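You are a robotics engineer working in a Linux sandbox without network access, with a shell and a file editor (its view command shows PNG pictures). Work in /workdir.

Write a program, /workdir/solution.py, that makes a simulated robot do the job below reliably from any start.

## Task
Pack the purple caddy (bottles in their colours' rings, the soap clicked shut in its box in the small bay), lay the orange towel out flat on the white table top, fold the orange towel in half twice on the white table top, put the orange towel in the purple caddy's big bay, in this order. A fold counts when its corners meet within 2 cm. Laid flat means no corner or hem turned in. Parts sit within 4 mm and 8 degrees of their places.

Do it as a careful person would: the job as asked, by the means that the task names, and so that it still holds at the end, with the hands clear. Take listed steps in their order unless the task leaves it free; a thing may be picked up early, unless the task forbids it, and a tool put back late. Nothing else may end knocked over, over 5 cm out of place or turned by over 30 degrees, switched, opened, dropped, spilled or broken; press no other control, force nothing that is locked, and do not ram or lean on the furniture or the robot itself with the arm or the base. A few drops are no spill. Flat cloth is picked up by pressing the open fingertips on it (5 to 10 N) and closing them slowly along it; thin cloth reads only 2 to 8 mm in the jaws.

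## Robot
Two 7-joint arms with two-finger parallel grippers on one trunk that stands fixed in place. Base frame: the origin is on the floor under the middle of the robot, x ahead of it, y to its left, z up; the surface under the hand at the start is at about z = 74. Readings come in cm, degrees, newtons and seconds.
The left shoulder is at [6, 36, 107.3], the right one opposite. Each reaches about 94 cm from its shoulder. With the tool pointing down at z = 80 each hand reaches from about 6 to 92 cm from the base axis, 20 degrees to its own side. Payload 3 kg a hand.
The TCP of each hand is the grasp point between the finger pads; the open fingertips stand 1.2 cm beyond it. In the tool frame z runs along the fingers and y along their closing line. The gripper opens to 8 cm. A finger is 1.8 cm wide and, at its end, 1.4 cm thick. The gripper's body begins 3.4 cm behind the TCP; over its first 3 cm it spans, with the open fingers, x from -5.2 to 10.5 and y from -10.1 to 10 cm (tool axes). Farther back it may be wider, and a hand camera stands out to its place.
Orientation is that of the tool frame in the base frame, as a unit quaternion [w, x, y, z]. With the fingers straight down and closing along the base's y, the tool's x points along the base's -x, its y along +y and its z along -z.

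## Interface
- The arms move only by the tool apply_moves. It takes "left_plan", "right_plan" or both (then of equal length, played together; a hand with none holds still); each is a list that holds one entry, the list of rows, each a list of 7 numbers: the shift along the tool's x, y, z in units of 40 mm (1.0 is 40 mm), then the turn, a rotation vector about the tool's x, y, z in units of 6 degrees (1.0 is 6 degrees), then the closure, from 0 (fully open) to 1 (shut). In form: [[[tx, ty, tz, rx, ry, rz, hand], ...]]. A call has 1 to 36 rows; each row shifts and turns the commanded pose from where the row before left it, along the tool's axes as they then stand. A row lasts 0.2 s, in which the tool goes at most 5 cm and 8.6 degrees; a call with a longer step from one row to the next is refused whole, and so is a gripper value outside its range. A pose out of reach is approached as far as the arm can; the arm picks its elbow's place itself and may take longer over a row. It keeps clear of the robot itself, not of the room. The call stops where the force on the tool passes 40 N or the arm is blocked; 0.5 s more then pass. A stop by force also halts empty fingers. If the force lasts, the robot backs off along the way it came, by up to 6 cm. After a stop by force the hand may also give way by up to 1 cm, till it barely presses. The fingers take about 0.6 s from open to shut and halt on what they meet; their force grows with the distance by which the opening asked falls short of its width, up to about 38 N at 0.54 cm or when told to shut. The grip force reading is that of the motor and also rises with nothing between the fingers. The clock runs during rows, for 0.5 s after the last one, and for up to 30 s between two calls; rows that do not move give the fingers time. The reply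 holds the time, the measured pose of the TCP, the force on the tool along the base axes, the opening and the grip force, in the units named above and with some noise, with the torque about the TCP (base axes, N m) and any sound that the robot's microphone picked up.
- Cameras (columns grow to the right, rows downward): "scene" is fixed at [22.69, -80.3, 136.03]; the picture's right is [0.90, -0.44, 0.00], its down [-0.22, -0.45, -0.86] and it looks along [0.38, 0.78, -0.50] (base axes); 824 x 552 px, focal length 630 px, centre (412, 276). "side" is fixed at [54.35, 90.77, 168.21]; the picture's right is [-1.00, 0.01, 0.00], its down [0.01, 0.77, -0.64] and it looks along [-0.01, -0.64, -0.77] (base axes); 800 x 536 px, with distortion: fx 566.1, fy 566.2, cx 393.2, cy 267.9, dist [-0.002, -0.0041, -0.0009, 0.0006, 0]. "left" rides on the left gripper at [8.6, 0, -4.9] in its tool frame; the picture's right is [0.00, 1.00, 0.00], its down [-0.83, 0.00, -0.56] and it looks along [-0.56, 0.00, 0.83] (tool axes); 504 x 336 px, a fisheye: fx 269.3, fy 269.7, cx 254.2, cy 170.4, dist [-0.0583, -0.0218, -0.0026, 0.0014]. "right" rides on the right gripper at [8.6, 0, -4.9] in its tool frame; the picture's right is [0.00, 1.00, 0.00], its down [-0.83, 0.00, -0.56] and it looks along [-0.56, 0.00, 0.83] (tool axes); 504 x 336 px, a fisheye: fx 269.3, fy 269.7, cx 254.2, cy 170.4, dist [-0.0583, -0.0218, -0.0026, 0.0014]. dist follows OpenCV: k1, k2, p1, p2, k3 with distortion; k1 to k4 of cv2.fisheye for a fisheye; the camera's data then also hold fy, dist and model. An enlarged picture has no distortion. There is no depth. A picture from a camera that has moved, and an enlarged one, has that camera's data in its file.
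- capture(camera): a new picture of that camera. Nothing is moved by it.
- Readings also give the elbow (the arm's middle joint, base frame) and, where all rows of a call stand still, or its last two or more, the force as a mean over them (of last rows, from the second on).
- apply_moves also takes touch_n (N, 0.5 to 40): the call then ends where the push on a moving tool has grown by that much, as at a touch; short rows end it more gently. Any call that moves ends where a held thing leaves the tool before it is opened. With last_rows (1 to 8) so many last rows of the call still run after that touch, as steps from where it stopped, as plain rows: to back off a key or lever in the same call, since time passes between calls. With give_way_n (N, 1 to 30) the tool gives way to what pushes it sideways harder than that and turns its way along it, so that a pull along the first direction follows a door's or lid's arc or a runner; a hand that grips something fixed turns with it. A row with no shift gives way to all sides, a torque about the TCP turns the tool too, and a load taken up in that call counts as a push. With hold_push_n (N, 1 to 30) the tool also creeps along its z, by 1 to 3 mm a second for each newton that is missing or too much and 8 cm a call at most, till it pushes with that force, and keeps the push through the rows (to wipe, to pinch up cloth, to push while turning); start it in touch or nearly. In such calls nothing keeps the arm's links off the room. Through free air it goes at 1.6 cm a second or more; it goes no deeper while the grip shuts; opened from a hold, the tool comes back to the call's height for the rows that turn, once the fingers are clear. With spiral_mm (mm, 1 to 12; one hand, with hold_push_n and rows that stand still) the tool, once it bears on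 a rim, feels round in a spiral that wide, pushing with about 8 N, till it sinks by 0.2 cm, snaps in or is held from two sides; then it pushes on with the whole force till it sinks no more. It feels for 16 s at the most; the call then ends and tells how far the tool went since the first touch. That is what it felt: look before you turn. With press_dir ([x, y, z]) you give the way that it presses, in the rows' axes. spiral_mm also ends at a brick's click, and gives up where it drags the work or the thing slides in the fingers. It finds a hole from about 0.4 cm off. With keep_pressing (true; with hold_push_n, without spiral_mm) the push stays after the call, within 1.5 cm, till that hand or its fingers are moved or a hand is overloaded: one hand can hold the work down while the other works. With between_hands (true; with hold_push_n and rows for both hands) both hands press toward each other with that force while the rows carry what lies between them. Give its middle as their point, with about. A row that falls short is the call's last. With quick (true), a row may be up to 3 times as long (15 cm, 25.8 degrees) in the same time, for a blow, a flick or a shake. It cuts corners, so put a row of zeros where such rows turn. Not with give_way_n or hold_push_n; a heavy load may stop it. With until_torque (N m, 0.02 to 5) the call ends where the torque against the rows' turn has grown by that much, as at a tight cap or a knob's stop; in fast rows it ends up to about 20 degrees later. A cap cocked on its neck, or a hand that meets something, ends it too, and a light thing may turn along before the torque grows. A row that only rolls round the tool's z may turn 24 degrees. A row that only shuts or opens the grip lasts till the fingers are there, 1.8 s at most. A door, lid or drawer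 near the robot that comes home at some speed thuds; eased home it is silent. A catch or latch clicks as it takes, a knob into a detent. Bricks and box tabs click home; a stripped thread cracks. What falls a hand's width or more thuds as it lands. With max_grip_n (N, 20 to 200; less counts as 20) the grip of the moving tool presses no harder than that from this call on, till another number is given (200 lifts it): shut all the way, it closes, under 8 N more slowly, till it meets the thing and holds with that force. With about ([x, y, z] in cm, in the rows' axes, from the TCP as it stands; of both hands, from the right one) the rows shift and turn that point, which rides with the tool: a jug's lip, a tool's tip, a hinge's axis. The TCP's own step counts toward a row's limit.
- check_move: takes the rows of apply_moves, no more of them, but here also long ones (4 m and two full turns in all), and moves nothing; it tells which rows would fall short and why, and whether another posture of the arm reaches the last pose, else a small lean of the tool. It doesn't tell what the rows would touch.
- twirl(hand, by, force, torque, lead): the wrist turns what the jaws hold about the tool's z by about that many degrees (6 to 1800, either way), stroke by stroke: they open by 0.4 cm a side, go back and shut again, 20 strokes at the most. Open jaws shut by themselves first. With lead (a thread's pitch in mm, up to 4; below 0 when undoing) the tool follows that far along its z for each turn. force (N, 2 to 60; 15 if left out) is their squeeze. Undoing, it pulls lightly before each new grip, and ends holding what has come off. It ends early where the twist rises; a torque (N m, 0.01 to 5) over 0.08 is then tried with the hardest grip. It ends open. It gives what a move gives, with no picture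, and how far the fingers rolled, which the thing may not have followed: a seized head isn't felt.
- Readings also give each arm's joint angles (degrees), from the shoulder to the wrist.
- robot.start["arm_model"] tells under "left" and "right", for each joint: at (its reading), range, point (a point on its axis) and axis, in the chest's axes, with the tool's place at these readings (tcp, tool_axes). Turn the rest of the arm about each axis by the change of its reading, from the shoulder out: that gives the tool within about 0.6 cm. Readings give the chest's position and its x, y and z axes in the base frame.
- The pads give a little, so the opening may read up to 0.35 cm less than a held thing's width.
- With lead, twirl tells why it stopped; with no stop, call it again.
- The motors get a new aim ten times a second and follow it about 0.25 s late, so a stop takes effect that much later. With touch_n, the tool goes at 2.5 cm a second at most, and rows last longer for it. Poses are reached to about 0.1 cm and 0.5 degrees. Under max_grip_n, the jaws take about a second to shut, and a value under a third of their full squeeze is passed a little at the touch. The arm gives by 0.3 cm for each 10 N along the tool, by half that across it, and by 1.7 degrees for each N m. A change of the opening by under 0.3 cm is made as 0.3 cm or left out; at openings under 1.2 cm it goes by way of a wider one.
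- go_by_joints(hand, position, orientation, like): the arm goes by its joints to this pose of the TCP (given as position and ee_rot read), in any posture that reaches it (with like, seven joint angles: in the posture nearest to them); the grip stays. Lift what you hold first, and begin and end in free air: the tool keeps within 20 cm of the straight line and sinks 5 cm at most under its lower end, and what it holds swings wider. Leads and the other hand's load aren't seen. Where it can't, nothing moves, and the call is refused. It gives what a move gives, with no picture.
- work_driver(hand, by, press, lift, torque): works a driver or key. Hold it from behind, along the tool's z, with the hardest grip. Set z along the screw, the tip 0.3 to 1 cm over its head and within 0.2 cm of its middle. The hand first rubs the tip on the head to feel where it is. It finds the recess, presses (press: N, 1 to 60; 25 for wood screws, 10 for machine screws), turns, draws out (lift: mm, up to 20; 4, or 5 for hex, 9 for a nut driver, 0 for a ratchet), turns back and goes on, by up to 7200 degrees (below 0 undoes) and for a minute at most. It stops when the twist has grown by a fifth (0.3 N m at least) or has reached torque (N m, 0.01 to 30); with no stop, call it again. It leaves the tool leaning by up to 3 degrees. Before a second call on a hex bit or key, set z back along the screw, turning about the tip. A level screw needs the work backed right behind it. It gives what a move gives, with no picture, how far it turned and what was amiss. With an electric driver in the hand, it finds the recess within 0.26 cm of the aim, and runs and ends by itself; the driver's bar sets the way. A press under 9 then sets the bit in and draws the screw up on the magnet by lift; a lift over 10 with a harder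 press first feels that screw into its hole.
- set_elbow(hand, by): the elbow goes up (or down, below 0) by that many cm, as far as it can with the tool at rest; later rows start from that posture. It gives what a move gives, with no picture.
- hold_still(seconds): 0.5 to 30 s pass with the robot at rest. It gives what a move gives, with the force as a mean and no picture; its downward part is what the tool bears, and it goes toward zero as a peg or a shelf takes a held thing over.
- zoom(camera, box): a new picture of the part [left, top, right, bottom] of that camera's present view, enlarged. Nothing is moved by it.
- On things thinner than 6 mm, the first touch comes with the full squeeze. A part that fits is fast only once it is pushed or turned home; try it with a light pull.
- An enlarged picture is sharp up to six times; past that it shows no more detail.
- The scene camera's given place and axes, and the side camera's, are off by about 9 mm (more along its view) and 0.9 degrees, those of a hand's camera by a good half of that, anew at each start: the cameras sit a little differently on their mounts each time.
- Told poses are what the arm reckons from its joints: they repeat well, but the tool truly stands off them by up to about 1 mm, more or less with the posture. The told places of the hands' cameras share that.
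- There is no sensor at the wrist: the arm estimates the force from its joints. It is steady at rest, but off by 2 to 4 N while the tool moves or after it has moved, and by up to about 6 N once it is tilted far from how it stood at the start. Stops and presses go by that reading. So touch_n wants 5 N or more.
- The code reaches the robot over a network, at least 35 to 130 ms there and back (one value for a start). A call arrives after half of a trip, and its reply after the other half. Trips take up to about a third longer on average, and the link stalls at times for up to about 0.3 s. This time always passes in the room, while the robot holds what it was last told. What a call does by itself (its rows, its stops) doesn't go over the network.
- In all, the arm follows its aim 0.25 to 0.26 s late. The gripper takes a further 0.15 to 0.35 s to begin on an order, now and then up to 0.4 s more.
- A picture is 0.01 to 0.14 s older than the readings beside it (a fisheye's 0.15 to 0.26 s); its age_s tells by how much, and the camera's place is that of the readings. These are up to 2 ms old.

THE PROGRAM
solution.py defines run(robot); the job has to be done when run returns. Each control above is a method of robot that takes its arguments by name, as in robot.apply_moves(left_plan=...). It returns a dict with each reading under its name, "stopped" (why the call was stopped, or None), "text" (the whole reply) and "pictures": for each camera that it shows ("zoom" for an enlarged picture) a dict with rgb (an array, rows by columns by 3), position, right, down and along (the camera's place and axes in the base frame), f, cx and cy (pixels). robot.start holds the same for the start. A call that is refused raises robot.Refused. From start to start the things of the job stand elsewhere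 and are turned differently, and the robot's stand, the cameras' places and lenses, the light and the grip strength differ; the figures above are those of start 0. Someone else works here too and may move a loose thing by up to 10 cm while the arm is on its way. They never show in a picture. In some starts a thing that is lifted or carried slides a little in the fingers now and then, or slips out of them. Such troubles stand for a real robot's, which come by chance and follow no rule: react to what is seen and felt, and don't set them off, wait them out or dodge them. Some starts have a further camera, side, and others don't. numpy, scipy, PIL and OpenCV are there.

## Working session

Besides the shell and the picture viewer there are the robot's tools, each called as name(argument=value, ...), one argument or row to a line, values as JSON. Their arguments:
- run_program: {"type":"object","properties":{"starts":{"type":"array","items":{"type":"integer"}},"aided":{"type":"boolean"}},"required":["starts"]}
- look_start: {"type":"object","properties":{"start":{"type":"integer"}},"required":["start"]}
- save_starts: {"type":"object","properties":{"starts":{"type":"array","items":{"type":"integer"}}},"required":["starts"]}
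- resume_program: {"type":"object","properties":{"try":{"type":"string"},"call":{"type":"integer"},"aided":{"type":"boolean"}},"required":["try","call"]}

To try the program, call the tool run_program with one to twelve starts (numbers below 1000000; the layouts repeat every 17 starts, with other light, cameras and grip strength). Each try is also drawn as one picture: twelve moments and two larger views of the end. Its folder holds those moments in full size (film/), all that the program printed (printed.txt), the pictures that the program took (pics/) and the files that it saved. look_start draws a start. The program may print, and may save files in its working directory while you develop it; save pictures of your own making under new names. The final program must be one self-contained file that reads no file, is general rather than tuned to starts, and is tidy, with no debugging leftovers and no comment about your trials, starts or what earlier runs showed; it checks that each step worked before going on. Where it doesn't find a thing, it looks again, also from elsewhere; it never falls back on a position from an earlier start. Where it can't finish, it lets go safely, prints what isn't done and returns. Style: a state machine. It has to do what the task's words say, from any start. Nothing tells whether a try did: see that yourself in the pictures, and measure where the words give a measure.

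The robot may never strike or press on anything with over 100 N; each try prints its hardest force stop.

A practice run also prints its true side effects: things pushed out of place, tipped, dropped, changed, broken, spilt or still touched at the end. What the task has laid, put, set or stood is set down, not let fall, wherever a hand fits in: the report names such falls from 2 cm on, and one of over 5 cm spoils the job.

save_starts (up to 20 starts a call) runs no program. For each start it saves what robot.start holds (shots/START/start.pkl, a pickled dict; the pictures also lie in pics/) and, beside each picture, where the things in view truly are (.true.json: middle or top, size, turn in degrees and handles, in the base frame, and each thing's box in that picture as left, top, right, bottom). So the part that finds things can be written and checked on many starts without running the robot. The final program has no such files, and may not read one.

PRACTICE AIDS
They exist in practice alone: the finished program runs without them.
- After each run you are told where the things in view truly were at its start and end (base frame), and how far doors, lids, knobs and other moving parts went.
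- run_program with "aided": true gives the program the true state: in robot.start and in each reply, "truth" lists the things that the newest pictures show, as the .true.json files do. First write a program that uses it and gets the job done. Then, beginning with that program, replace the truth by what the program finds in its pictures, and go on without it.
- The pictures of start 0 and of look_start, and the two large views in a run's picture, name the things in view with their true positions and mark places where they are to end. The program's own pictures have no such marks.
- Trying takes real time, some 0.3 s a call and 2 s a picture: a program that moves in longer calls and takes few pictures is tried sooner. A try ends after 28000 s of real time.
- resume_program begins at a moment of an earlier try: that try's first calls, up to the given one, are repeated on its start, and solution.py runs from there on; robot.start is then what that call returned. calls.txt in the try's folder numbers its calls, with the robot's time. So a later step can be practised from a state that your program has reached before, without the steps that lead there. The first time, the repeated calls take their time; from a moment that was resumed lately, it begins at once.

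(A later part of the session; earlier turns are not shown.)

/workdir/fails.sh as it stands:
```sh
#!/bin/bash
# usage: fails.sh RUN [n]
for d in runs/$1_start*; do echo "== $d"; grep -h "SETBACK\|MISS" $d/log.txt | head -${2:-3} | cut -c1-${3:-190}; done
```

run_program(
  starts=[14,4,5,11,20,34,35,40,42,44,46,49],
  aided=true,
)

```text
start 14: the program ran to its end; ended at 499 s after 274 calls; force stops 0; side effects: none; picture: runs/038_start14/film.png
truly, at the start (base frame, cm): soap box middle [44.3, 39.3, 75.8], turned 15.0 degrees; soap bar middle [66.6, 24.2, 75.7], turned 148.0 degrees; shampoo bottle middle [34.3, 39.0, 79.5], turned 176.0 degrees; rinse bottle middle [39.4, 26.3, 79.5], turned -3.0 degrees; soap box lid middle [55.6, 29.5, 75.3], turned 165.0 degrees; orange towel middle [60.9, 5.6, 76.5], its own corners [[53.9, 16.6, 75.0], [61.7, 6.2, 74.4], [70.8, -6.1, 74.3], [56.6, 12.6, 78.8]], 23% lying open; white table top top [63.5, 2.5, 74.0], turned -90.0 degrees; purple caddy's big bay top [56.4, -30.0, 74.5], turned -90.0 degrees; bath caddy middle [53.0, -30.0, 76.9], turned -90.0 degrees; floor fan vanes middle [63.8, 71.9, 99.0], turned to 0.0 degrees (shut 0.0, open 180.0)
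truly, at the end (base frame, cm): soap box middle [36.7, -23.7, 76.3], turned -90.0 degrees; soap bar middle [36.6, -23.6, 77.4], turned 89.0 degrees; shampoo bottle middle [36.6, -31.7, 80.0], turned 177.0 degrees; rinse bottle middle [36.5, -37.9, 80.0], turned -25.0 degrees; soap box lid middle [36.7, -23.7, 78.9], turned 90.0 degrees; orange towel middle [60.9, 5.6, 76.5], its own corners [[53.9, 16.6, 75.0], [61.7, 6.2, 74.4], [70.8, -6.1, 74.3], [56.6, 12.6, 78.8]], 23% lying open; white table top top [63.5, 2.5, 74.0], turned -90.0 degrees; purple caddy's big bay top [56.4, -30.0, 74.5], turned -90.0 degrees; bath caddy middle [53.0, -29.9, 76.9], turned -90.0 degrees
truly, parts that move: floor fan vanes turns from 0 (shut) to 180 (open) degrees: 0 at the start, 0 to 0 on the way, 0 at the end
FAILED 4

start 4: the program ran to its end; ended at 361 s after 187 calls; force stops 0; side effects: none; picture: runs/038_start4/film.png
truly, at the start (base frame, cm): soap box middle [52.9, 30.5, 75.8], turned -3.0 degrees; soap bar middle [49.6, 18.1, 75.7], turned 48.0 degrees; shampoo bottle middle [42.7, 28.8, 79.5], turned -7.0 degrees; rinse bottle middle [40.2, 13.9, 79.5], turned -143.0 degrees; soap box lid middle [69.7, 23.2, 75.3], turned 7.0 degrees; orange towel middle [60.4, -3.1, 76.7], its own corners [[58.3, 9.2, 74.8], [62.1, -1.6, 74.3], [66.6, -15.4, 74.4], [55.4, -2.2, 74.3]], 22% lying open; white table top top [68.5, -7.5, 74.0], turned -90.0 degrees; purple caddy's big bay top [61.4, -40.0, 74.5], turned -90.0 degrees; bath caddy middle [58.0, -40.0, 76.9], turned -90.0 degrees; floor fan vanes middle [68.8, 61.9, 99.0], turned to 0.0 degrees (shut 0.0, open 180.0)
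truly, at the end (base frame, cm): soap box middle [41.6, -33.8, 76.3], turned -90.0 degrees; soap bar middle [41.7, -33.7, 77.4], turned 90.0 degrees; shampoo bottle middle [41.5, -41.9, 80.0], turned -82.0 degrees; rinse bottle middle [41.6, -48.1, 80.0], turned 153.0 degrees; soap box lid middle [41.6, -33.8, 79.0], turned -90.0 degrees; orange towel middle [60.4, -3.1, 76.7], its own corners [[58.3, 9.2, 74.8], [62.1, -1.6, 74.3], [66.6, -15.4, 74.4], [55.4, -2.2, 74.3]], 22% lying open; white table top top [68.5, -7.5, 74.0], turned -90.0 degrees; purple caddy's big bay top [61.4, -40.0, 74.5], turned -90.0 degrees
truly, parts that move: floor fan vanes turns from 0 (shut) to 180 (open) degrees: 0 at the start, 0 to 0 on the way, 0 at the end
done 1

start 5: the program ran to its end; ended at 447 s after 235 calls; force stops 0; side effects: none; picture: runs/038_start5/film.png
truly, at the start (base frame, cm): soap box middle [69.3, 21.7, 75.8], turned 90.0 degrees; soap bar middle [61.0, 14.1, 75.7], turned -91.0 degrees; shampoo bottle middle [41.7, 6.3, 79.5], turned -10.0 degrees; rinse bottle middle [38.8, 29.7, 79.5], turned -16.0 degrees; soap box lid middle [51.7, 22.7, 75.3], turned 36.0 degrees; orange towel middle [60.8, -7.5, 76.6], its own corners [[51.1, 0.3, 75.5], [61.6, -6.1, 74.3], [72.2, -17.5, 74.3], [54.9, -2.5, 78.8]], 21% lying open; white table top top [68.5, -7.5, 74.0], turned -90.0 degrees; purple caddy's big bay top [61.4, -40.0, 74.5], turned -90.0 degrees; bath caddy middle [58.0, -40.0, 76.9], turned -90.0 degrees; floor fan vanes middle [68.8, 61.8, 99.0], turned to 0.0 degrees (shut 0.0, open 180.0)
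truly, at the end (base frame, cm): soap box middle [41.7, -33.9, 76.3], turned 90.0 degrees; soap bar middle [41.6, -33.8, 77.4], turned -90.0 degrees; shampoo bottle middle [41.7, -41.8, 80.0], turned -58.0 degrees; rinse bottle middle [41.7, -48.0, 80.0], turned -150.0 degrees; soap box lid middle [41.7, -33.9, 78.9], turned 90.0 degrees; orange towel middle [60.8, -7.5, 76.6], its own corners [[51.1, 0.3, 75.5], [61.6, -6.1, 74.3], [72.2, -17.5, 74.3], [54.9, -2.5, 78.8]], 21% lying open; white table top top [68.5, -7.5, 74.0], turned -90.0 degrees; purple caddy's big bay top [61.4, -40.0, 74.5], turned -90.0 degrees
truly, parts that move: floor fan vanes turns from 0 (shut) to 180 (open) degrees: 0 at the start, 0 to 0 on the way, 0 at the end
done 1

start 11: the program ran to its end; ended at 410 s after 213 calls; force stops 0; side effects: none; picture: runs/038_start11/film.png
truly, at the start (base frame, cm): soap box middle [37.4, 25.1, 75.8], turned 1.0 degrees; soap bar middle [49.8, 21.3, 75.7], turned -28.0 degrees; shampoo bottle middle [45.6, 28.5, 79.5], turned -105.0 degrees; rinse bottle middle [39.9, 19.0, 79.5], turned -89.0 degrees; soap box lid middle [66.1, 21.1, 75.3], turned -50.0 degrees; orange towel middle [46.2, 0.0, 76.4], its own corners [[42.3, 12.4, 74.3], [47.2, 0.3, 74.3], [52.8, -13.3, 74.3], [42.7, 7.7, 77.7]], 24% lying open; white table top top [63.5, -2.5, 74.0], turned -90.0 degrees; purple caddy's big bay top [56.4, -35.0, 74.5], turned -90.0 degrees; bath caddy middle [53.0, -35.0, 76.9], turned -90.0 degrees; floor fan vanes middle [63.8, 66.8, 99.0], turned to 0.0 degrees (shut 0.0, open 180.0)
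truly, at the end (base frame, cm): soap box middle [36.7, -28.6, 76.3], turned 90.0 degrees; soap bar middle [36.7, -28.7, 77.4], turned 91.0 degrees; shampoo bottle middle [36.4, -36.9, 80.0], turned 50.0 degrees; rinse bottle middle [36.5, -43.2, 80.0], turned -165.0 degrees; soap box lid middle [36.7, -28.6, 78.9], turned 90.0 degrees; orange towel middle [46.2, 0.0, 76.4], its own corners [[42.3, 12.4, 74.3], [47.2, 0.3, 74.3], [52.8, -13.3, 74.3], [42.7, 7.7, 77.7]], 24% lying open; white table top top [63.5, -2.5, 74.0], turned -90.0 degrees; purple caddy's big bay top [56.4, -35.0, 74.5], turned -90.0 degrees
truly, parts that move: floor fan vanes turns from 0 (shut) to 180 (open) degrees: 0 at the start, 0 to 0 on the way, 0 at the end
done 1

start 20: the program ran to its end; ended at 494 s after 261 calls; force stops 0; side effects: none; picture: runs/038_start20/film.png
truly, at the start (base frame, cm): soap box middle [73.4, 23.1, 75.8], turned -35.0 degrees; soap bar middle [58.6, 8.7, 75.7], turned -72.0 degrees; shampoo bottle middle [54.7, 26.7, 79.5], turned -95.0 degrees; rinse bottle middle [56.0, 16.6, 79.5], turned 175.0 degrees; soap box lid middle [85.7, 10.8, 75.3], turned 31.0 degrees; orange towel middle [78.3, -13.0, 76.5], its own corners [[72.3, -1.7, 76.2], [79.3, -12.3, 74.3], [87.0, -24.9, 74.3], [73.7, -5.2, 78.3]], 23% lying open; white table top top [83.5, -12.5, 74.0], turned -90.0 degrees; purple caddy's big bay top [76.4, -45.0, 74.5], turned -90.0 degrees; bath caddy middle [73.0, -45.0, 76.9], turned -90.0 degrees
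truly, at the end (base frame, cm): soap box middle [56.7, -38.9, 76.3], turned 90.0 degrees; soap bar middle [56.7, -39.2, 77.4], turned 90.0 degrees; shampoo bottle middle [56.5, -47.0, 80.0], turned -155.0 degrees; rinse bottle middle [56.4, -53.2, 80.0], turned 116.0 degrees; soap box lid middle [56.7, -38.9, 78.9], turned -90.0 degrees; orange towel middle [78.3, -13.0, 76.5], its own corners [[72.3, -1.7, 76.2], [79.3, -12.3, 74.3], [87.0, -24.9, 74.3], [73.7, -5.2, 78.3]], 23% lying open; white table top top [83.5, -12.5, 74.0], turned -90.0 degrees; purple caddy's big bay top [76.4, -45.0, 74.5], turned -90.0 degrees
truly, parts that move: floor fan vanes turns from 0 (shut) to 180 (open) degrees: 0 at the start, 0 to 0 on the way, 0 at the end
done 3

start 34: the program ran to its end; ended at 471 s after 264 calls; force stops 0; side effects: none; picture: runs/038_start34/film.png
truly, at the start (base frame, cm): soap box middle [48.9, 44.8, 75.8], turned 101.0 degrees; soap bar middle [59.1, 49.7, 75.7], turned 12.0 degrees; shampoo bottle middle [39.5, 53.9, 79.5], turned -143.0 degrees; rinse bottle middle [40.3, 32.2, 79.5], turned 154.0 degrees; soap box lid middle [60.2, 36.6, 75.3], turned 179.0 degrees; orange towel middle [62.9, 10.8, 76.5], its own corners [[58.4, 23.5, 75.6], [63.6, 11.7, 74.3], [70.8, -1.9, 74.3], [59.1, 18.1, 79.2]], 24% lying open; purple caddy's big bay top [61.4, -20.0, 74.5], turned -90.0 degrees; bath caddy middle [58.0, -20.0, 76.9], turned -90.0 degrees; floor fan vanes middle [68.8, 81.8, 99.0], turned to 0.0 degrees (shut 0.0, open 180.0)
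truly, at the end (base frame, cm): soap box middle [41.6, -13.3, 76.3], turned 90.0 degrees; soap bar middle [41.5, -13.1, 77.4], turned -91.0 degrees; shampoo bottle middle [41.7, -21.7, 80.0], turned 31.0 degrees; rinse bottle middle [41.6, -27.9, 80.0], turned 97.0 degrees; soap box lid middle [41.6, -13.3, 78.9], turned 90.0 degrees; orange towel middle [62.9, 10.8, 76.5], its own corners [[58.4, 23.5, 75.6], [63.6, 11.7, 74.3], [70.8, -1.9, 74.3], [59.1, 18.1, 79.2]], 24% lying open; purple caddy's big bay top [61.4, -20.0, 74.5], turned -90.0 degrees; bath caddy middle [58.0, -20.0, 76.9], turned -90.0 degrees
truly, parts that move: floor fan vanes turns from 0 (shut) to 180 (open) degrees: 0 at the start, 0 to 0 on the way, 0 at the end
FAILED 4

start 35: the program ran to its end; ended at 550 s after 285 calls; force stops 0; side effects: none; picture: runs/038_start35/film.png
truly, at the start (base frame, cm): soap box middle [63.3, 25.2, 75.8], turned 122.0 degrees; soap bar middle [78.8, 27.1, 75.7], turned 25.0 degrees; shampoo bottle middle [42.2, 25.0, 79.5], turned 119.0 degrees; rinse bottle middle [53.7, 26.7, 79.5], turned -72.0 degrees; soap box lid middle [44.3, 13.5, 75.3], turned 47.0 degrees; orange towel middle [59.1, -8.5, 76.2], its own corners [[54.5, 3.9, 74.4], [60.7, -8.2, 74.3], [68.2, -21.4, 74.4], [54.5, -0.7, 77.3]], 26% lying open; white table top top [68.5, -7.5, 74.0], turned -90.0 degrees; purple caddy's big bay top [61.4, -40.0, 74.5], turned -90.0 degrees; floor fan vanes middle [68.8, 61.9, 99.0], turned to 0.0 degrees (shut 0.0, open 180.0); bath caddy middle [58.0, -40.0, 76.9], turned -90.0 degrees
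truly, at the end (base frame, cm): soap box middle [41.7, -33.7, 76.3], turned 90.0 degrees; soap bar middle [41.5, -33.6, 77.4], turned -90.0 degrees; shampoo bottle middle [41.5, -41.9, 80.0], turned 65.0 degrees; rinse bottle middle [41.6, -48.1, 80.0], turned -113.0 degrees; soap box lid middle [41.7, -33.7, 78.9], turned 90.0 degrees; orange towel middle [59.1, -8.5, 76.2], its own corners [[54.5, 3.9, 74.4], [60.7, -8.2, 74.3], [68.2, -21.4, 74.4], [54.5, -0.7, 77.3]], 26% lying open; white table top top [68.5, -7.5, 74.0], turned -90.0 degrees; purple caddy's big bay top [61.4, -40.0, 74.5], turned -90.0 degrees; bath caddy middle [58.0, -40.0, 76.9], turned -90.0 degrees
truly, parts that move: floor fan vanes turns from 0 (shut) to 180 (open) degrees: 0 at the start, 0 to 0 on the way, 0 at the end
FAILED 4

start 40: the program ran to its end; ended at 590 s after 311 calls; force stops 0; side effects: none; picture: runs/038_start40/film.png
truly, at the start (base frame, cm): soap box middle [67.6, 23.7, 75.8], turned -76.0 degrees; soap bar middle [82.2, 33.5, 75.7], turned -1.0 degrees; shampoo bottle middle [75.3, 25.8, 79.5], turned 147.0 degrees; rinse bottle middle [52.7, 39.6, 79.5], turned -130.0 degrees; soap box lid middle [58.0, 23.6, 75.3], turned -180.0 degrees; orange towel middle [62.5, 0.9, 76.4], its own corners [[56.3, 12.1, 75.8], [63.2, 1.3, 74.3], [71.8, -10.8, 74.4], [57.4, 8.7, 78.6]], 24% lying open; white table top top [78.5, 2.5, 74.0], turned -90.0 degrees; purple caddy's big bay top [71.4, -30.0, 74.5], turned -90.0 degrees; bath caddy middle [68.0, -30.0, 76.9], turned -90.0 degrees
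truly, at the end (base frame, cm): soap box middle [51.7, -23.8, 76.3], turned -90.0 degrees; soap bar middle [51.7, -23.8, 77.4], turned -90.0 degrees; shampoo bottle middle [51.8, -31.9, 80.0], turned 138.0 degrees; rinse bottle middle [51.6, -38.0, 80.0], turned 23.0 degrees; soap box lid middle [51.7, -23.8, 78.9], turned 90.0 degrees; orange towel middle [62.5, 0.9, 76.4], its own corners [[56.3, 12.1, 75.8], [63.2, 1.3, 74.3], [71.8, -10.8, 74.4], [57.4, 8.7, 78.6]], 24% lying open; white table top top [78.5, 2.5, 74.0], turned -90.0 degrees; purple caddy's big bay top [71.4, -30.0, 74.5], turned -90.0 degrees; bath caddy middle [68.0, -30.0, 76.9], turned -90.0 degrees
truly, parts that move: floor fan vanes turns from 0 (shut) to 180 (open) degrees: 0 at the start, 0 to 0 on the way, 0 at the end
FAILED 4

start 42: the program ran to its end; ended at 594 s after 319 calls; force stops 0; side effects: none; picture: runs/038_start42/film.png
truly, at the start (base frame, cm): soap box middle [47.4, 31.8, 75.8], turned -178.0 degrees; soap bar middle [65.4, 31.4, 75.7], turned 62.0 degrees; shampoo bottle middle [41.7, 23.7, 79.5], turned -35.0 degrees; rinse bottle middle [74.3, 21.0, 79.5], turned -52.0 degrees; soap box lid middle [59.6, 20.2, 75.3], turned 133.0 degrees; orange towel middle [57.5, -3.5, 76.6], its own corners [[57.6, 10.0, 74.8], [58.8, -2.9, 74.3], [61.7, -17.4, 74.5], [50.7, -0.8, 74.3]], 23% lying open; white table top top [73.5, -2.5, 74.0], turned -90.0 degrees; purple caddy's big bay top [66.4, -35.0, 74.5], turned -90.0 degrees; floor fan vanes middle [73.8, 66.9, 99.0], turned to 0.0 degrees (shut 0.0, open 180.0); bath caddy middle [63.0, -35.0, 76.9], turned -90.0 degrees
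truly, at the end (base frame, cm): soap box middle [46.7, -28.4, 76.3], turned 89.0 degrees; soap bar middle [46.9, -28.3, 77.4], turned 88.0 degrees; shampoo bottle middle [46.6, -37.0, 80.0], turned -99.0 degrees; rinse bottle middle [46.5, -43.0, 80.0], turned -134.0 degrees; soap box lid middle [46.7, -28.4, 78.9], turned 89.0 degrees; orange towel middle [57.5, -3.5, 76.6], its own corners [[57.6, 10.0, 74.8], [58.8, -2.9, 74.3], [61.7, -17.4, 74.5], [50.7, -0.8, 74.3]], 23% lying open; white table top top [73.5, -2.5, 74.0], turned -90.0 degrees; purple caddy's big bay top [66.4, -35.0, 74.5], turned -90.0 degrees; bath caddy middle [63.0, -35.0, 76.9], turned -90.0 degrees
truly, parts that move: floor fan vanes turns from 0 (shut) to 180 (open) degrees: 0 at the start, 0 to 0 on the way, 0 at the end
FAILED 4

start 44: the program ran to its end; ended at 517 s after 262 calls; force stops 0; side effects: none; picture: runs/038_start44/film.png
truly, at the start (base frame, cm): soap box middle [36.3, 16.4, 75.8], turned 89.0 degrees; soap bar middle [48.9, 10.4, 75.7], turned -120.0 degrees; shampoo bottle middle [27.6, 19.6, 79.5], turned 165.0 degrees; rinse bottle middle [61.0, 9.2, 79.5], turned -73.0 degrees; soap box lid middle [33.1, 4.7, 75.3], turned -167.0 degrees; orange towel middle [50.8, -20.5, 76.6], its own corners [[43.9, -11.3, 74.8], [51.8, -19.5, 74.3], [60.9, -31.7, 74.3], [45.8, -13.0, 78.8]], 22% lying open; white table top top [58.5, -17.5, 74.0], turned -90.0 degrees; purple caddy's big bay top [51.4, -50.0, 74.5], turned -90.0 degrees; bath caddy middle [48.0, -50.0, 76.9], turned -90.0 degrees
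truly, at the end (base frame, cm): soap box middle [31.5, -43.8, 76.3], turned -89.0 degrees; soap bar middle [31.6, -43.7, 77.4], turned 92.0 degrees; shampoo bottle middle [31.6, -51.8, 80.0], turned 49.0 degrees; rinse bottle middle [31.5, -58.0, 80.0], turned -151.0 degrees; soap box lid middle [31.5, -43.8, 79.0], turned 90.0 degrees; orange towel middle [50.8, -20.5, 76.6], its own corners [[43.9, -11.3, 74.8], [51.8, -19.5, 74.3], [60.9, -31.7, 74.3], [45.8, -13.0, 78.8]], 22% lying open; white table top top [58.5, -17.5, 74.0], turned -90.0 degrees; purple caddy's big bay top [51.4, -50.0, 74.5], turned -90.0 degrees; bath caddy middle [48.0, -50.0, 76.9], turned -90.0 degrees
truly, parts that move: floor fan vanes turns from 0 (shut) to 180 (open) degrees: 0 at the start, 0 to 0 on the way, 0 at the end
FAILED 4

start 46: the program ran to its end; ended at 434 s after 231 calls; force stops 0; side effects: none; picture: runs/038_start46/film.png
truly, at the start (base frame, cm): soap box middle [55.0, 32.8, 75.8], turned -12.0 degrees; soap bar middle [74.1, 29.1, 75.7], turned -34.0 degrees; shampoo bottle middle [45.6, 34.2, 79.5], turned -95.0 degrees; rinse bottle middle [47.4, 21.9, 79.5], turned -108.0 degrees; soap box lid middle [59.0, 24.0, 75.3], turned -169.0 degrees; orange towel middle [59.9, -3.5, 76.6], its own corners [[59.6, 9.9, 75.1], [61.3, -3.1, 74.3], [64.9, -17.7, 74.3], [52.3, -1.7, 76.3]], 23% lying open; white table top top [73.5, -2.5, 74.0], turned -90.0 degrees; purple caddy's big bay top [66.4, -35.0, 74.5], turned -90.0 degrees; bath caddy middle [63.0, -35.0, 76.9], turned -90.0 degrees; floor fan vanes middle [73.8, 66.8, 99.0], turned to 0.0 degrees (shut 0.0, open 180.0)
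truly, at the end (base frame, cm): soap box middle [46.5, -28.7, 76.3], turned -90.0 degrees; soap bar middle [46.7, -28.7, 77.4], turned -89.0 degrees; shampoo bottle middle [46.7, -36.8, 80.0], turned -133.0 degrees; rinse bottle middle [46.6, -43.0, 80.0], turned -178.0 degrees; soap box lid middle [46.5, -28.7, 78.9], turned 90.0 degrees; orange towel middle [59.9, -3.5, 76.6], its own corners [[59.6, 9.9, 75.1], [61.3, -3.1, 74.3], [64.9, -17.7, 74.3], [52.3, -1.7, 76.3]], 23% lying open; white table top top [73.5, -2.5, 74.0], turned -90.0 degrees; purple caddy's big bay top [66.4, -35.0, 74.5], turned -90.0 degrees; bath caddy middle [63.0, -35.0, 76.9], turned -90.0 degrees
truly, parts that move: floor fan vanes turns from 0 (shut) to 180 (open) degrees: 0 at the start, 0 to 0 on the way, 0 at the end
FAILED 4

start 49: the program ran to its end; ended at 655 s after 342 calls; force stops 0; side effects: none; picture: runs/038_start49/film.png
truly, at the start (base frame, cm): soap box middle [51.2, 28.7, 75.8], turned -12.0 degrees; soap bar middle [67.0, 23.4, 75.7], turned 162.0 degrees; shampoo bottle middle [27.6, 28.4, 79.5], turned 68.0 degrees; rinse bottle middle [29.6, 18.4, 79.5], turned -133.0 degrees; soap box lid middle [57.6, 16.2, 75.3], turned -97.0 degrees; orange towel middle [46.7, -7.2, 76.3], its own corners [[46.5, 5.0, 75.7], [47.6, -6.4, 74.3], [49.7, -22.5, 75.0], [46.2, 2.1, 77.8]], 25% lying open; white table top top [58.5, -7.5, 74.0], turned -90.0 degrees; purple caddy's big bay top [51.4, -40.0, 74.5], turned -90.0 degrees; bath caddy middle [48.0, -40.0, 76.9], turned -90.0 degrees; floor fan vanes middle [58.8, 61.9, 99.0], turned to 0.0 degrees (shut 0.0, open 180.0)
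truly, at the end (base frame, cm): soap box middle [31.8, -33.5, 76.3], turned 91.0 degrees; soap bar middle [31.8, -33.9, 77.4], turned -89.0 degrees; shampoo bottle middle [31.7, -41.7, 80.0], turned 87.0 degrees; rinse bottle middle [31.7, -48.0, 80.0], turned -154.0 degrees; soap box lid middle [31.8, -33.5, 78.9], turned 91.0 degrees; orange towel middle [46.7, -7.2, 76.3], its own corners [[46.5, 5.0, 75.7], [47.6, -6.4, 74.3], [49.7, -22.5, 75.0], [46.2, 2.1, 77.8]], 25% lying open; white table top top [58.5, -7.5, 74.0], turned -90.0 degrees; purple caddy's big bay top [51.5, -39.9, 74.5], turned -90.0 degrees; bath caddy middle [48.1, -39.9, 76.9], turned -90.0 degrees; floor fan vanes middle [58.8, 61.9, 99.0], turned to 0.0 degrees (shut 0.0, open 180.0)
truly, parts that move: floor fan vanes turns from 0 (shut) to 180 (open) degrees: 0 at the start, 0 to 0 on the way, 0 at the end
FAILED 4
```

```bash
cd /workdir && ls && ls dev runs | head -100 && ./fails.sh 038 4 200
```

```text
__pycache__
build.sh
dev
dev_v1
fails.sh
lib.py
mont.py
pics
runs
shots
solution.py
start0
summ.py
dev:
base0.py
core.py
dbg.py
hands.py
packing.py
plan.py
survey.py
things.py
view.py
view_old.py
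world.py
x_cloth.py
x_pack.py
x_run.py
x_run2.py

runs:
002_start0
003_start0
004_start0
004_start1
005_start0
006_start0
007_start0
008_start0
009_start0
010_start0
011_start0
012_start0
013_start0
014_start0
015_start0
016_start10
017_start0
018_start0
019_start0
020_start0
021_start0
022_start0
023_start0
023_start10
023_start18
023_start21
023_start3
023_start41
024_start0
024_start15
024_start3
025_start1
025_start10
025_start15
025_start2
025_start4
025_start5
025_start6
025_start7
026_start4
027_start6
028_start6
029_start6
030_start6
031_start6
032_start6
033_start6
034_start6
035_start0
035_start1
035_start10
035_start12
035_start15
035_start16
035_start2
035_start3
035_start4
035_start5
035_start6
035_start8
036_start10
036_start11
036_start13
036_start14
036_start15
036_start2
036_start3
036_start4
036_start5
036_start7
036_start8
036_start9
037_start10
037_start13
037_start14
037_start15
037_start19
037_start20
037_start28
037_start33
038_start11
038_start14
== runs/038_start11
[ 133] MISS 180.4 l [49.93, 21.34, 77.22] F[-1.9, 2.5, 2.5] w0.0 J[-12, 27, 25, 140, -36, 19, 17]  None
[ 234] SETBACK the caddy is not where it was 323.9 r [47.97, -37.87, 94.95] F[1.5, 1.5, 1.0] w7.99 J[29, -12, -32, 150, -10, 41, -167] heard: snap None
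== runs/038_start14
[ 134] SETBACK the left hand did not get to [47.3 39.9 82.6]: stopped in row 18 (left hand): the held thing left the tool; the commanded pose is now the measured one 177.5 l [49.84, 40.51, 82.54] F[1.
[ 258] SETBACK the caddy is not where it was 341.4 r [47.36, -31.86, 94.84] F[0.0, 0.0, 1.9] w8.0 J[9, -11, -3, 152, -1, 40, -173] heard: snap None
[ 313] SETBACK the caddy is not where it was 419.0 r [47.24, -31.9, 94.56] F[1.5, 0.8, 1.8] w8.0 J[4, -11, 2, 152, 0, 39, -174] heard: snap None
[ 365] SETBACK the caddy is not where it was 498.4 r [47.21, -32.0, 94.47] F[0.1, 1.2, 1.0] w8.0 J[-2, -11, 8, 152, 2, 39, -176] heard: snap None
== runs/038_start20
[ 135] SETBACK the left hand did not get to [75.9 21.2 82.6]: stopped in row 4 (left hand): the held thing left the tool; the commanded pose is now the measured one 188.0 l [58.5, 8.66, 82.55] F[1.0, 
[ 136] SETBACK the jaws read 0.0 cm, not 2.2, round the soap 189.5 l [57.32, 7.55, 80.28] F[2.4, 2.8, -1.5] w0.0 J[-110, -41, 139, 116, 43, 39, -72]  None
[ 293] SETBACK the caddy is not where it was 406.9 r [61.07, -48.03, 95.01] F[0.8, -0.1, -0.3] w7.99 J[-3, 12, -9, 123, 3, 46, -175] heard: snap None
== runs/038_start34
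[ 121] MISS 159.9 l [59.18, 49.67, 77.27] F[-0.1, -1.1, 0.9] w0.0 J[-18, 31, 3, 126, -4, 23, 1]  None
[ 139] SETBACK the left hand did not get to [49.4 41.9 82.6]: stopped in row 10 (left hand): the held thing left the tool; the commanded pose is now the measured one 183.6 l [60.24, 46.21, 82.73] F[0.
[ 254] SETBACK the caddy is not where it was 340.1 r [45.63, -22.82, 94.7] F[-0.3, 0.0, 0.9] w8.0 J[14, -10, 4, 151, 1, 40, -175] heard: snap None
[ 278] SETBACK the soap box is not where it was 376.4 l [41.58, -13.54, 87.02] F[0.6, -0.9, 0.7] w8.0 J[5, 41, 54, 112, -44, 50, -9] heard: snap None
== runs/038_start35
[ 228] SETBACK the caddy is not where it was 311.3 r [47.84, -43.23, 94.9] F[0.4, 0.4, -0.6] w8.0 J[1, -10, -11, 150, -3, 40, -171] heard: snap None
[ 280] SETBACK the caddy is not where it was 390.9 r [47.8, -43.25, 94.88] F[-0.2, 0.2, 0.2] w7.97 J[-3, -10, -7, 150, -2, 40, -173] heard: snap None
[ 328] SETBACK the caddy is not where it was 469.1 r [47.75, -43.2, 94.94] F[-0.5, 0.5, -1.3] w7.97 J[-2, -10, -8, 150, -2, 40, -173] heard: snap None
[ 384] SETBACK the caddy is not where it was 549.4 r [47.87, -43.11, 94.97] F[0.0, 0.8, -1.8] w7.97 J[-1, -10, -8, 150, -2, 40, -172] heard: snap None
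== runs/038_start4
[ 108] SETBACK the right hand did not get to [ 44.9 -38.6  89.4]: stopped in row 26 (right hand): the held thing left the tool; the commanded pose is now the measured one 145.5 r [41.38, -16.66, 89.13
== runs/038_start40
[  64] SETBACK the left hand did not get to [ 52.4 -10.6  86.2]: stopped in row 10 (left hand): the held thing left the tool; the commanded pose is now the measured one 93.7 l [49.43, 25.29, 86.11] F[
[ 304] SETBACK the caddy is not where it was 428.2 r [56.18, -32.82, 94.94] F[-2.2, -0.6, -0.7] w8.0 J[10, 2, -7, 135, 0, 43, -174] heard: snap None
[ 359] SETBACK the caddy is not where it was 508.6 r [56.04, -33.01, 94.88] F[-1.3, 0.2, -0.1] w8.0 J[-7, 2, 10, 136, 0, 42, -173] heard: snap None
[ 411] SETBACK the caddy is not where it was 589.5 r [55.92, -32.98, 94.84] F[-0.4, -0.9, 0.9] w8.0 J[-26, 2, 29, 136, -2, 42, -172] heard: snap None
== runs/038_start42
[ 234] SETBACK the caddy is not where it was 302.9 r [50.93, -38.01, 94.87] F[-0.1, 1.3, -0.5] w8.01 J[-8, -6, 5, 145, 1, 41, -174] heard: snap None
[ 290] SETBACK the caddy is not where it was 390.9 r [50.96, -38.0, 95.06] F[-0.6, 0.9, -0.7] w8.01 J[16, -6, -18, 145, -3, 41, -172] heard: snap None
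[ 381] SETBACK the caddy is not where it was 517.0 r [51.04, -38.02, 94.93] F[0.2, 1.0, 0.0] w8.01 J[17, -6, -20, 145, -3, 41, -171] heard: snap None
[ 436] SETBACK the caddy is not where it was 593.4 r [50.9, -38.01, 94.99] F[-0.5, 2.2, -0.5] w8.01 J[17, -6, -20, 145, -3, 40, -172] heard: snap None
== runs/038_start44
[  73] SETBACK the right hand did not get to [ 34.  -52.1  92. ]: stopped in row 4 (right hand): the held thing left the tool; the commanded pose is now the measured one 102.2 r [61.17, 9.03, 91.74] F
[ 171] SETBACK the right hand did not get to [ 28.1 -48.5  92. ]: stopped in row 32 (right hand): the held thing left the tool; the commanded pose is now the measured one 230.9 r [35.6, -15.76, 92.1] 
[ 332] SETBACK the red bottle is not in its ring 450.6 r [44.03, -56.82, 95.05] F[-0.1, 0.8, -0.2] w7.97 J[1, -10, -30, 148, -8, 40, -168] heard: snap None
[ 375] SETBACK the soap box is not where it was 516.3 r [31.7, -43.66, 86.68] F[0.1, -1.0, -0.5] w7.97 J[-70, -51, 77, 174, 72, 52, 28] heard: snap None
== runs/038_start46
[ 216] SETBACK the caddy is not where it was 292.8 r [50.89, -37.98, 94.95] F[0.8, 1.4, 0.9] w7.98 J[14, -6, -17, 145, -2, 41, -172] heard: snap None
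[ 245] SETBACK the soap box is not where it was 342.6 r [46.8, -28.64, 86.78] F[0.8, 1.2, 0.5] w7.98 J[-22, 1, 32, 154, -2, 25, 102] heard: snap None
[ 274] SETBACK the soap box is not where it was 388.1 r [46.83, -28.71, 86.74] F[0.9, 1.0, -0.4] w7.98 J[-32, 2, 42, 154, -2, 25, 102] heard: snap None
[ 301] SETBACK the soap box is not where it was 433.2 r [46.77, -28.68, 86.72] F[0.0, 0.6, 0.5] w7.98 J[-44, 2, 54, 154, -4, 25, 104] heard: snap None
== runs/038_start49
[ 244] SETBACK the red bottle is not in its ring 326.9 r [47.66, -44.38, 95.03] F[0.3, 0.3, 0.3] w7.95 J[16, -11, -28, 150, -8, 41, -168] heard: snap None
[ 315] SETBACK the caddy is not where it was 440.3 r [47.65, -44.33, 95.03] F[1.2, 0.1, 0.4] w7.95 J[16, -11, -28, 150, -8, 41, -168] heard: snap None
[ 386] SETBACK the caddy is not where it was 548.0 r [47.65, -44.34, 95.04] F[-0.6, 0.3, 0.3] w7.95 J[16, -11, -28, 150, -8, 40, -168] heard: snap None
[ 452] SETBACK the caddy is not where it was 654.8 r [47.66, -44.21, 95.02] F[0.5, 0.2, 0.2] w7.95 J[16, -11, -28, 150, -8, 40, -168] heard: snap None
== runs/038_start5
[ 226] SETBACK the red bottle is not in its ring 291.0 r [47.67, -43.01, 94.82] F[1.8, 0.0, 0.7] w8.0 J[-3, -10, -7, 150, -2, 40, -172] heard: snap None
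```

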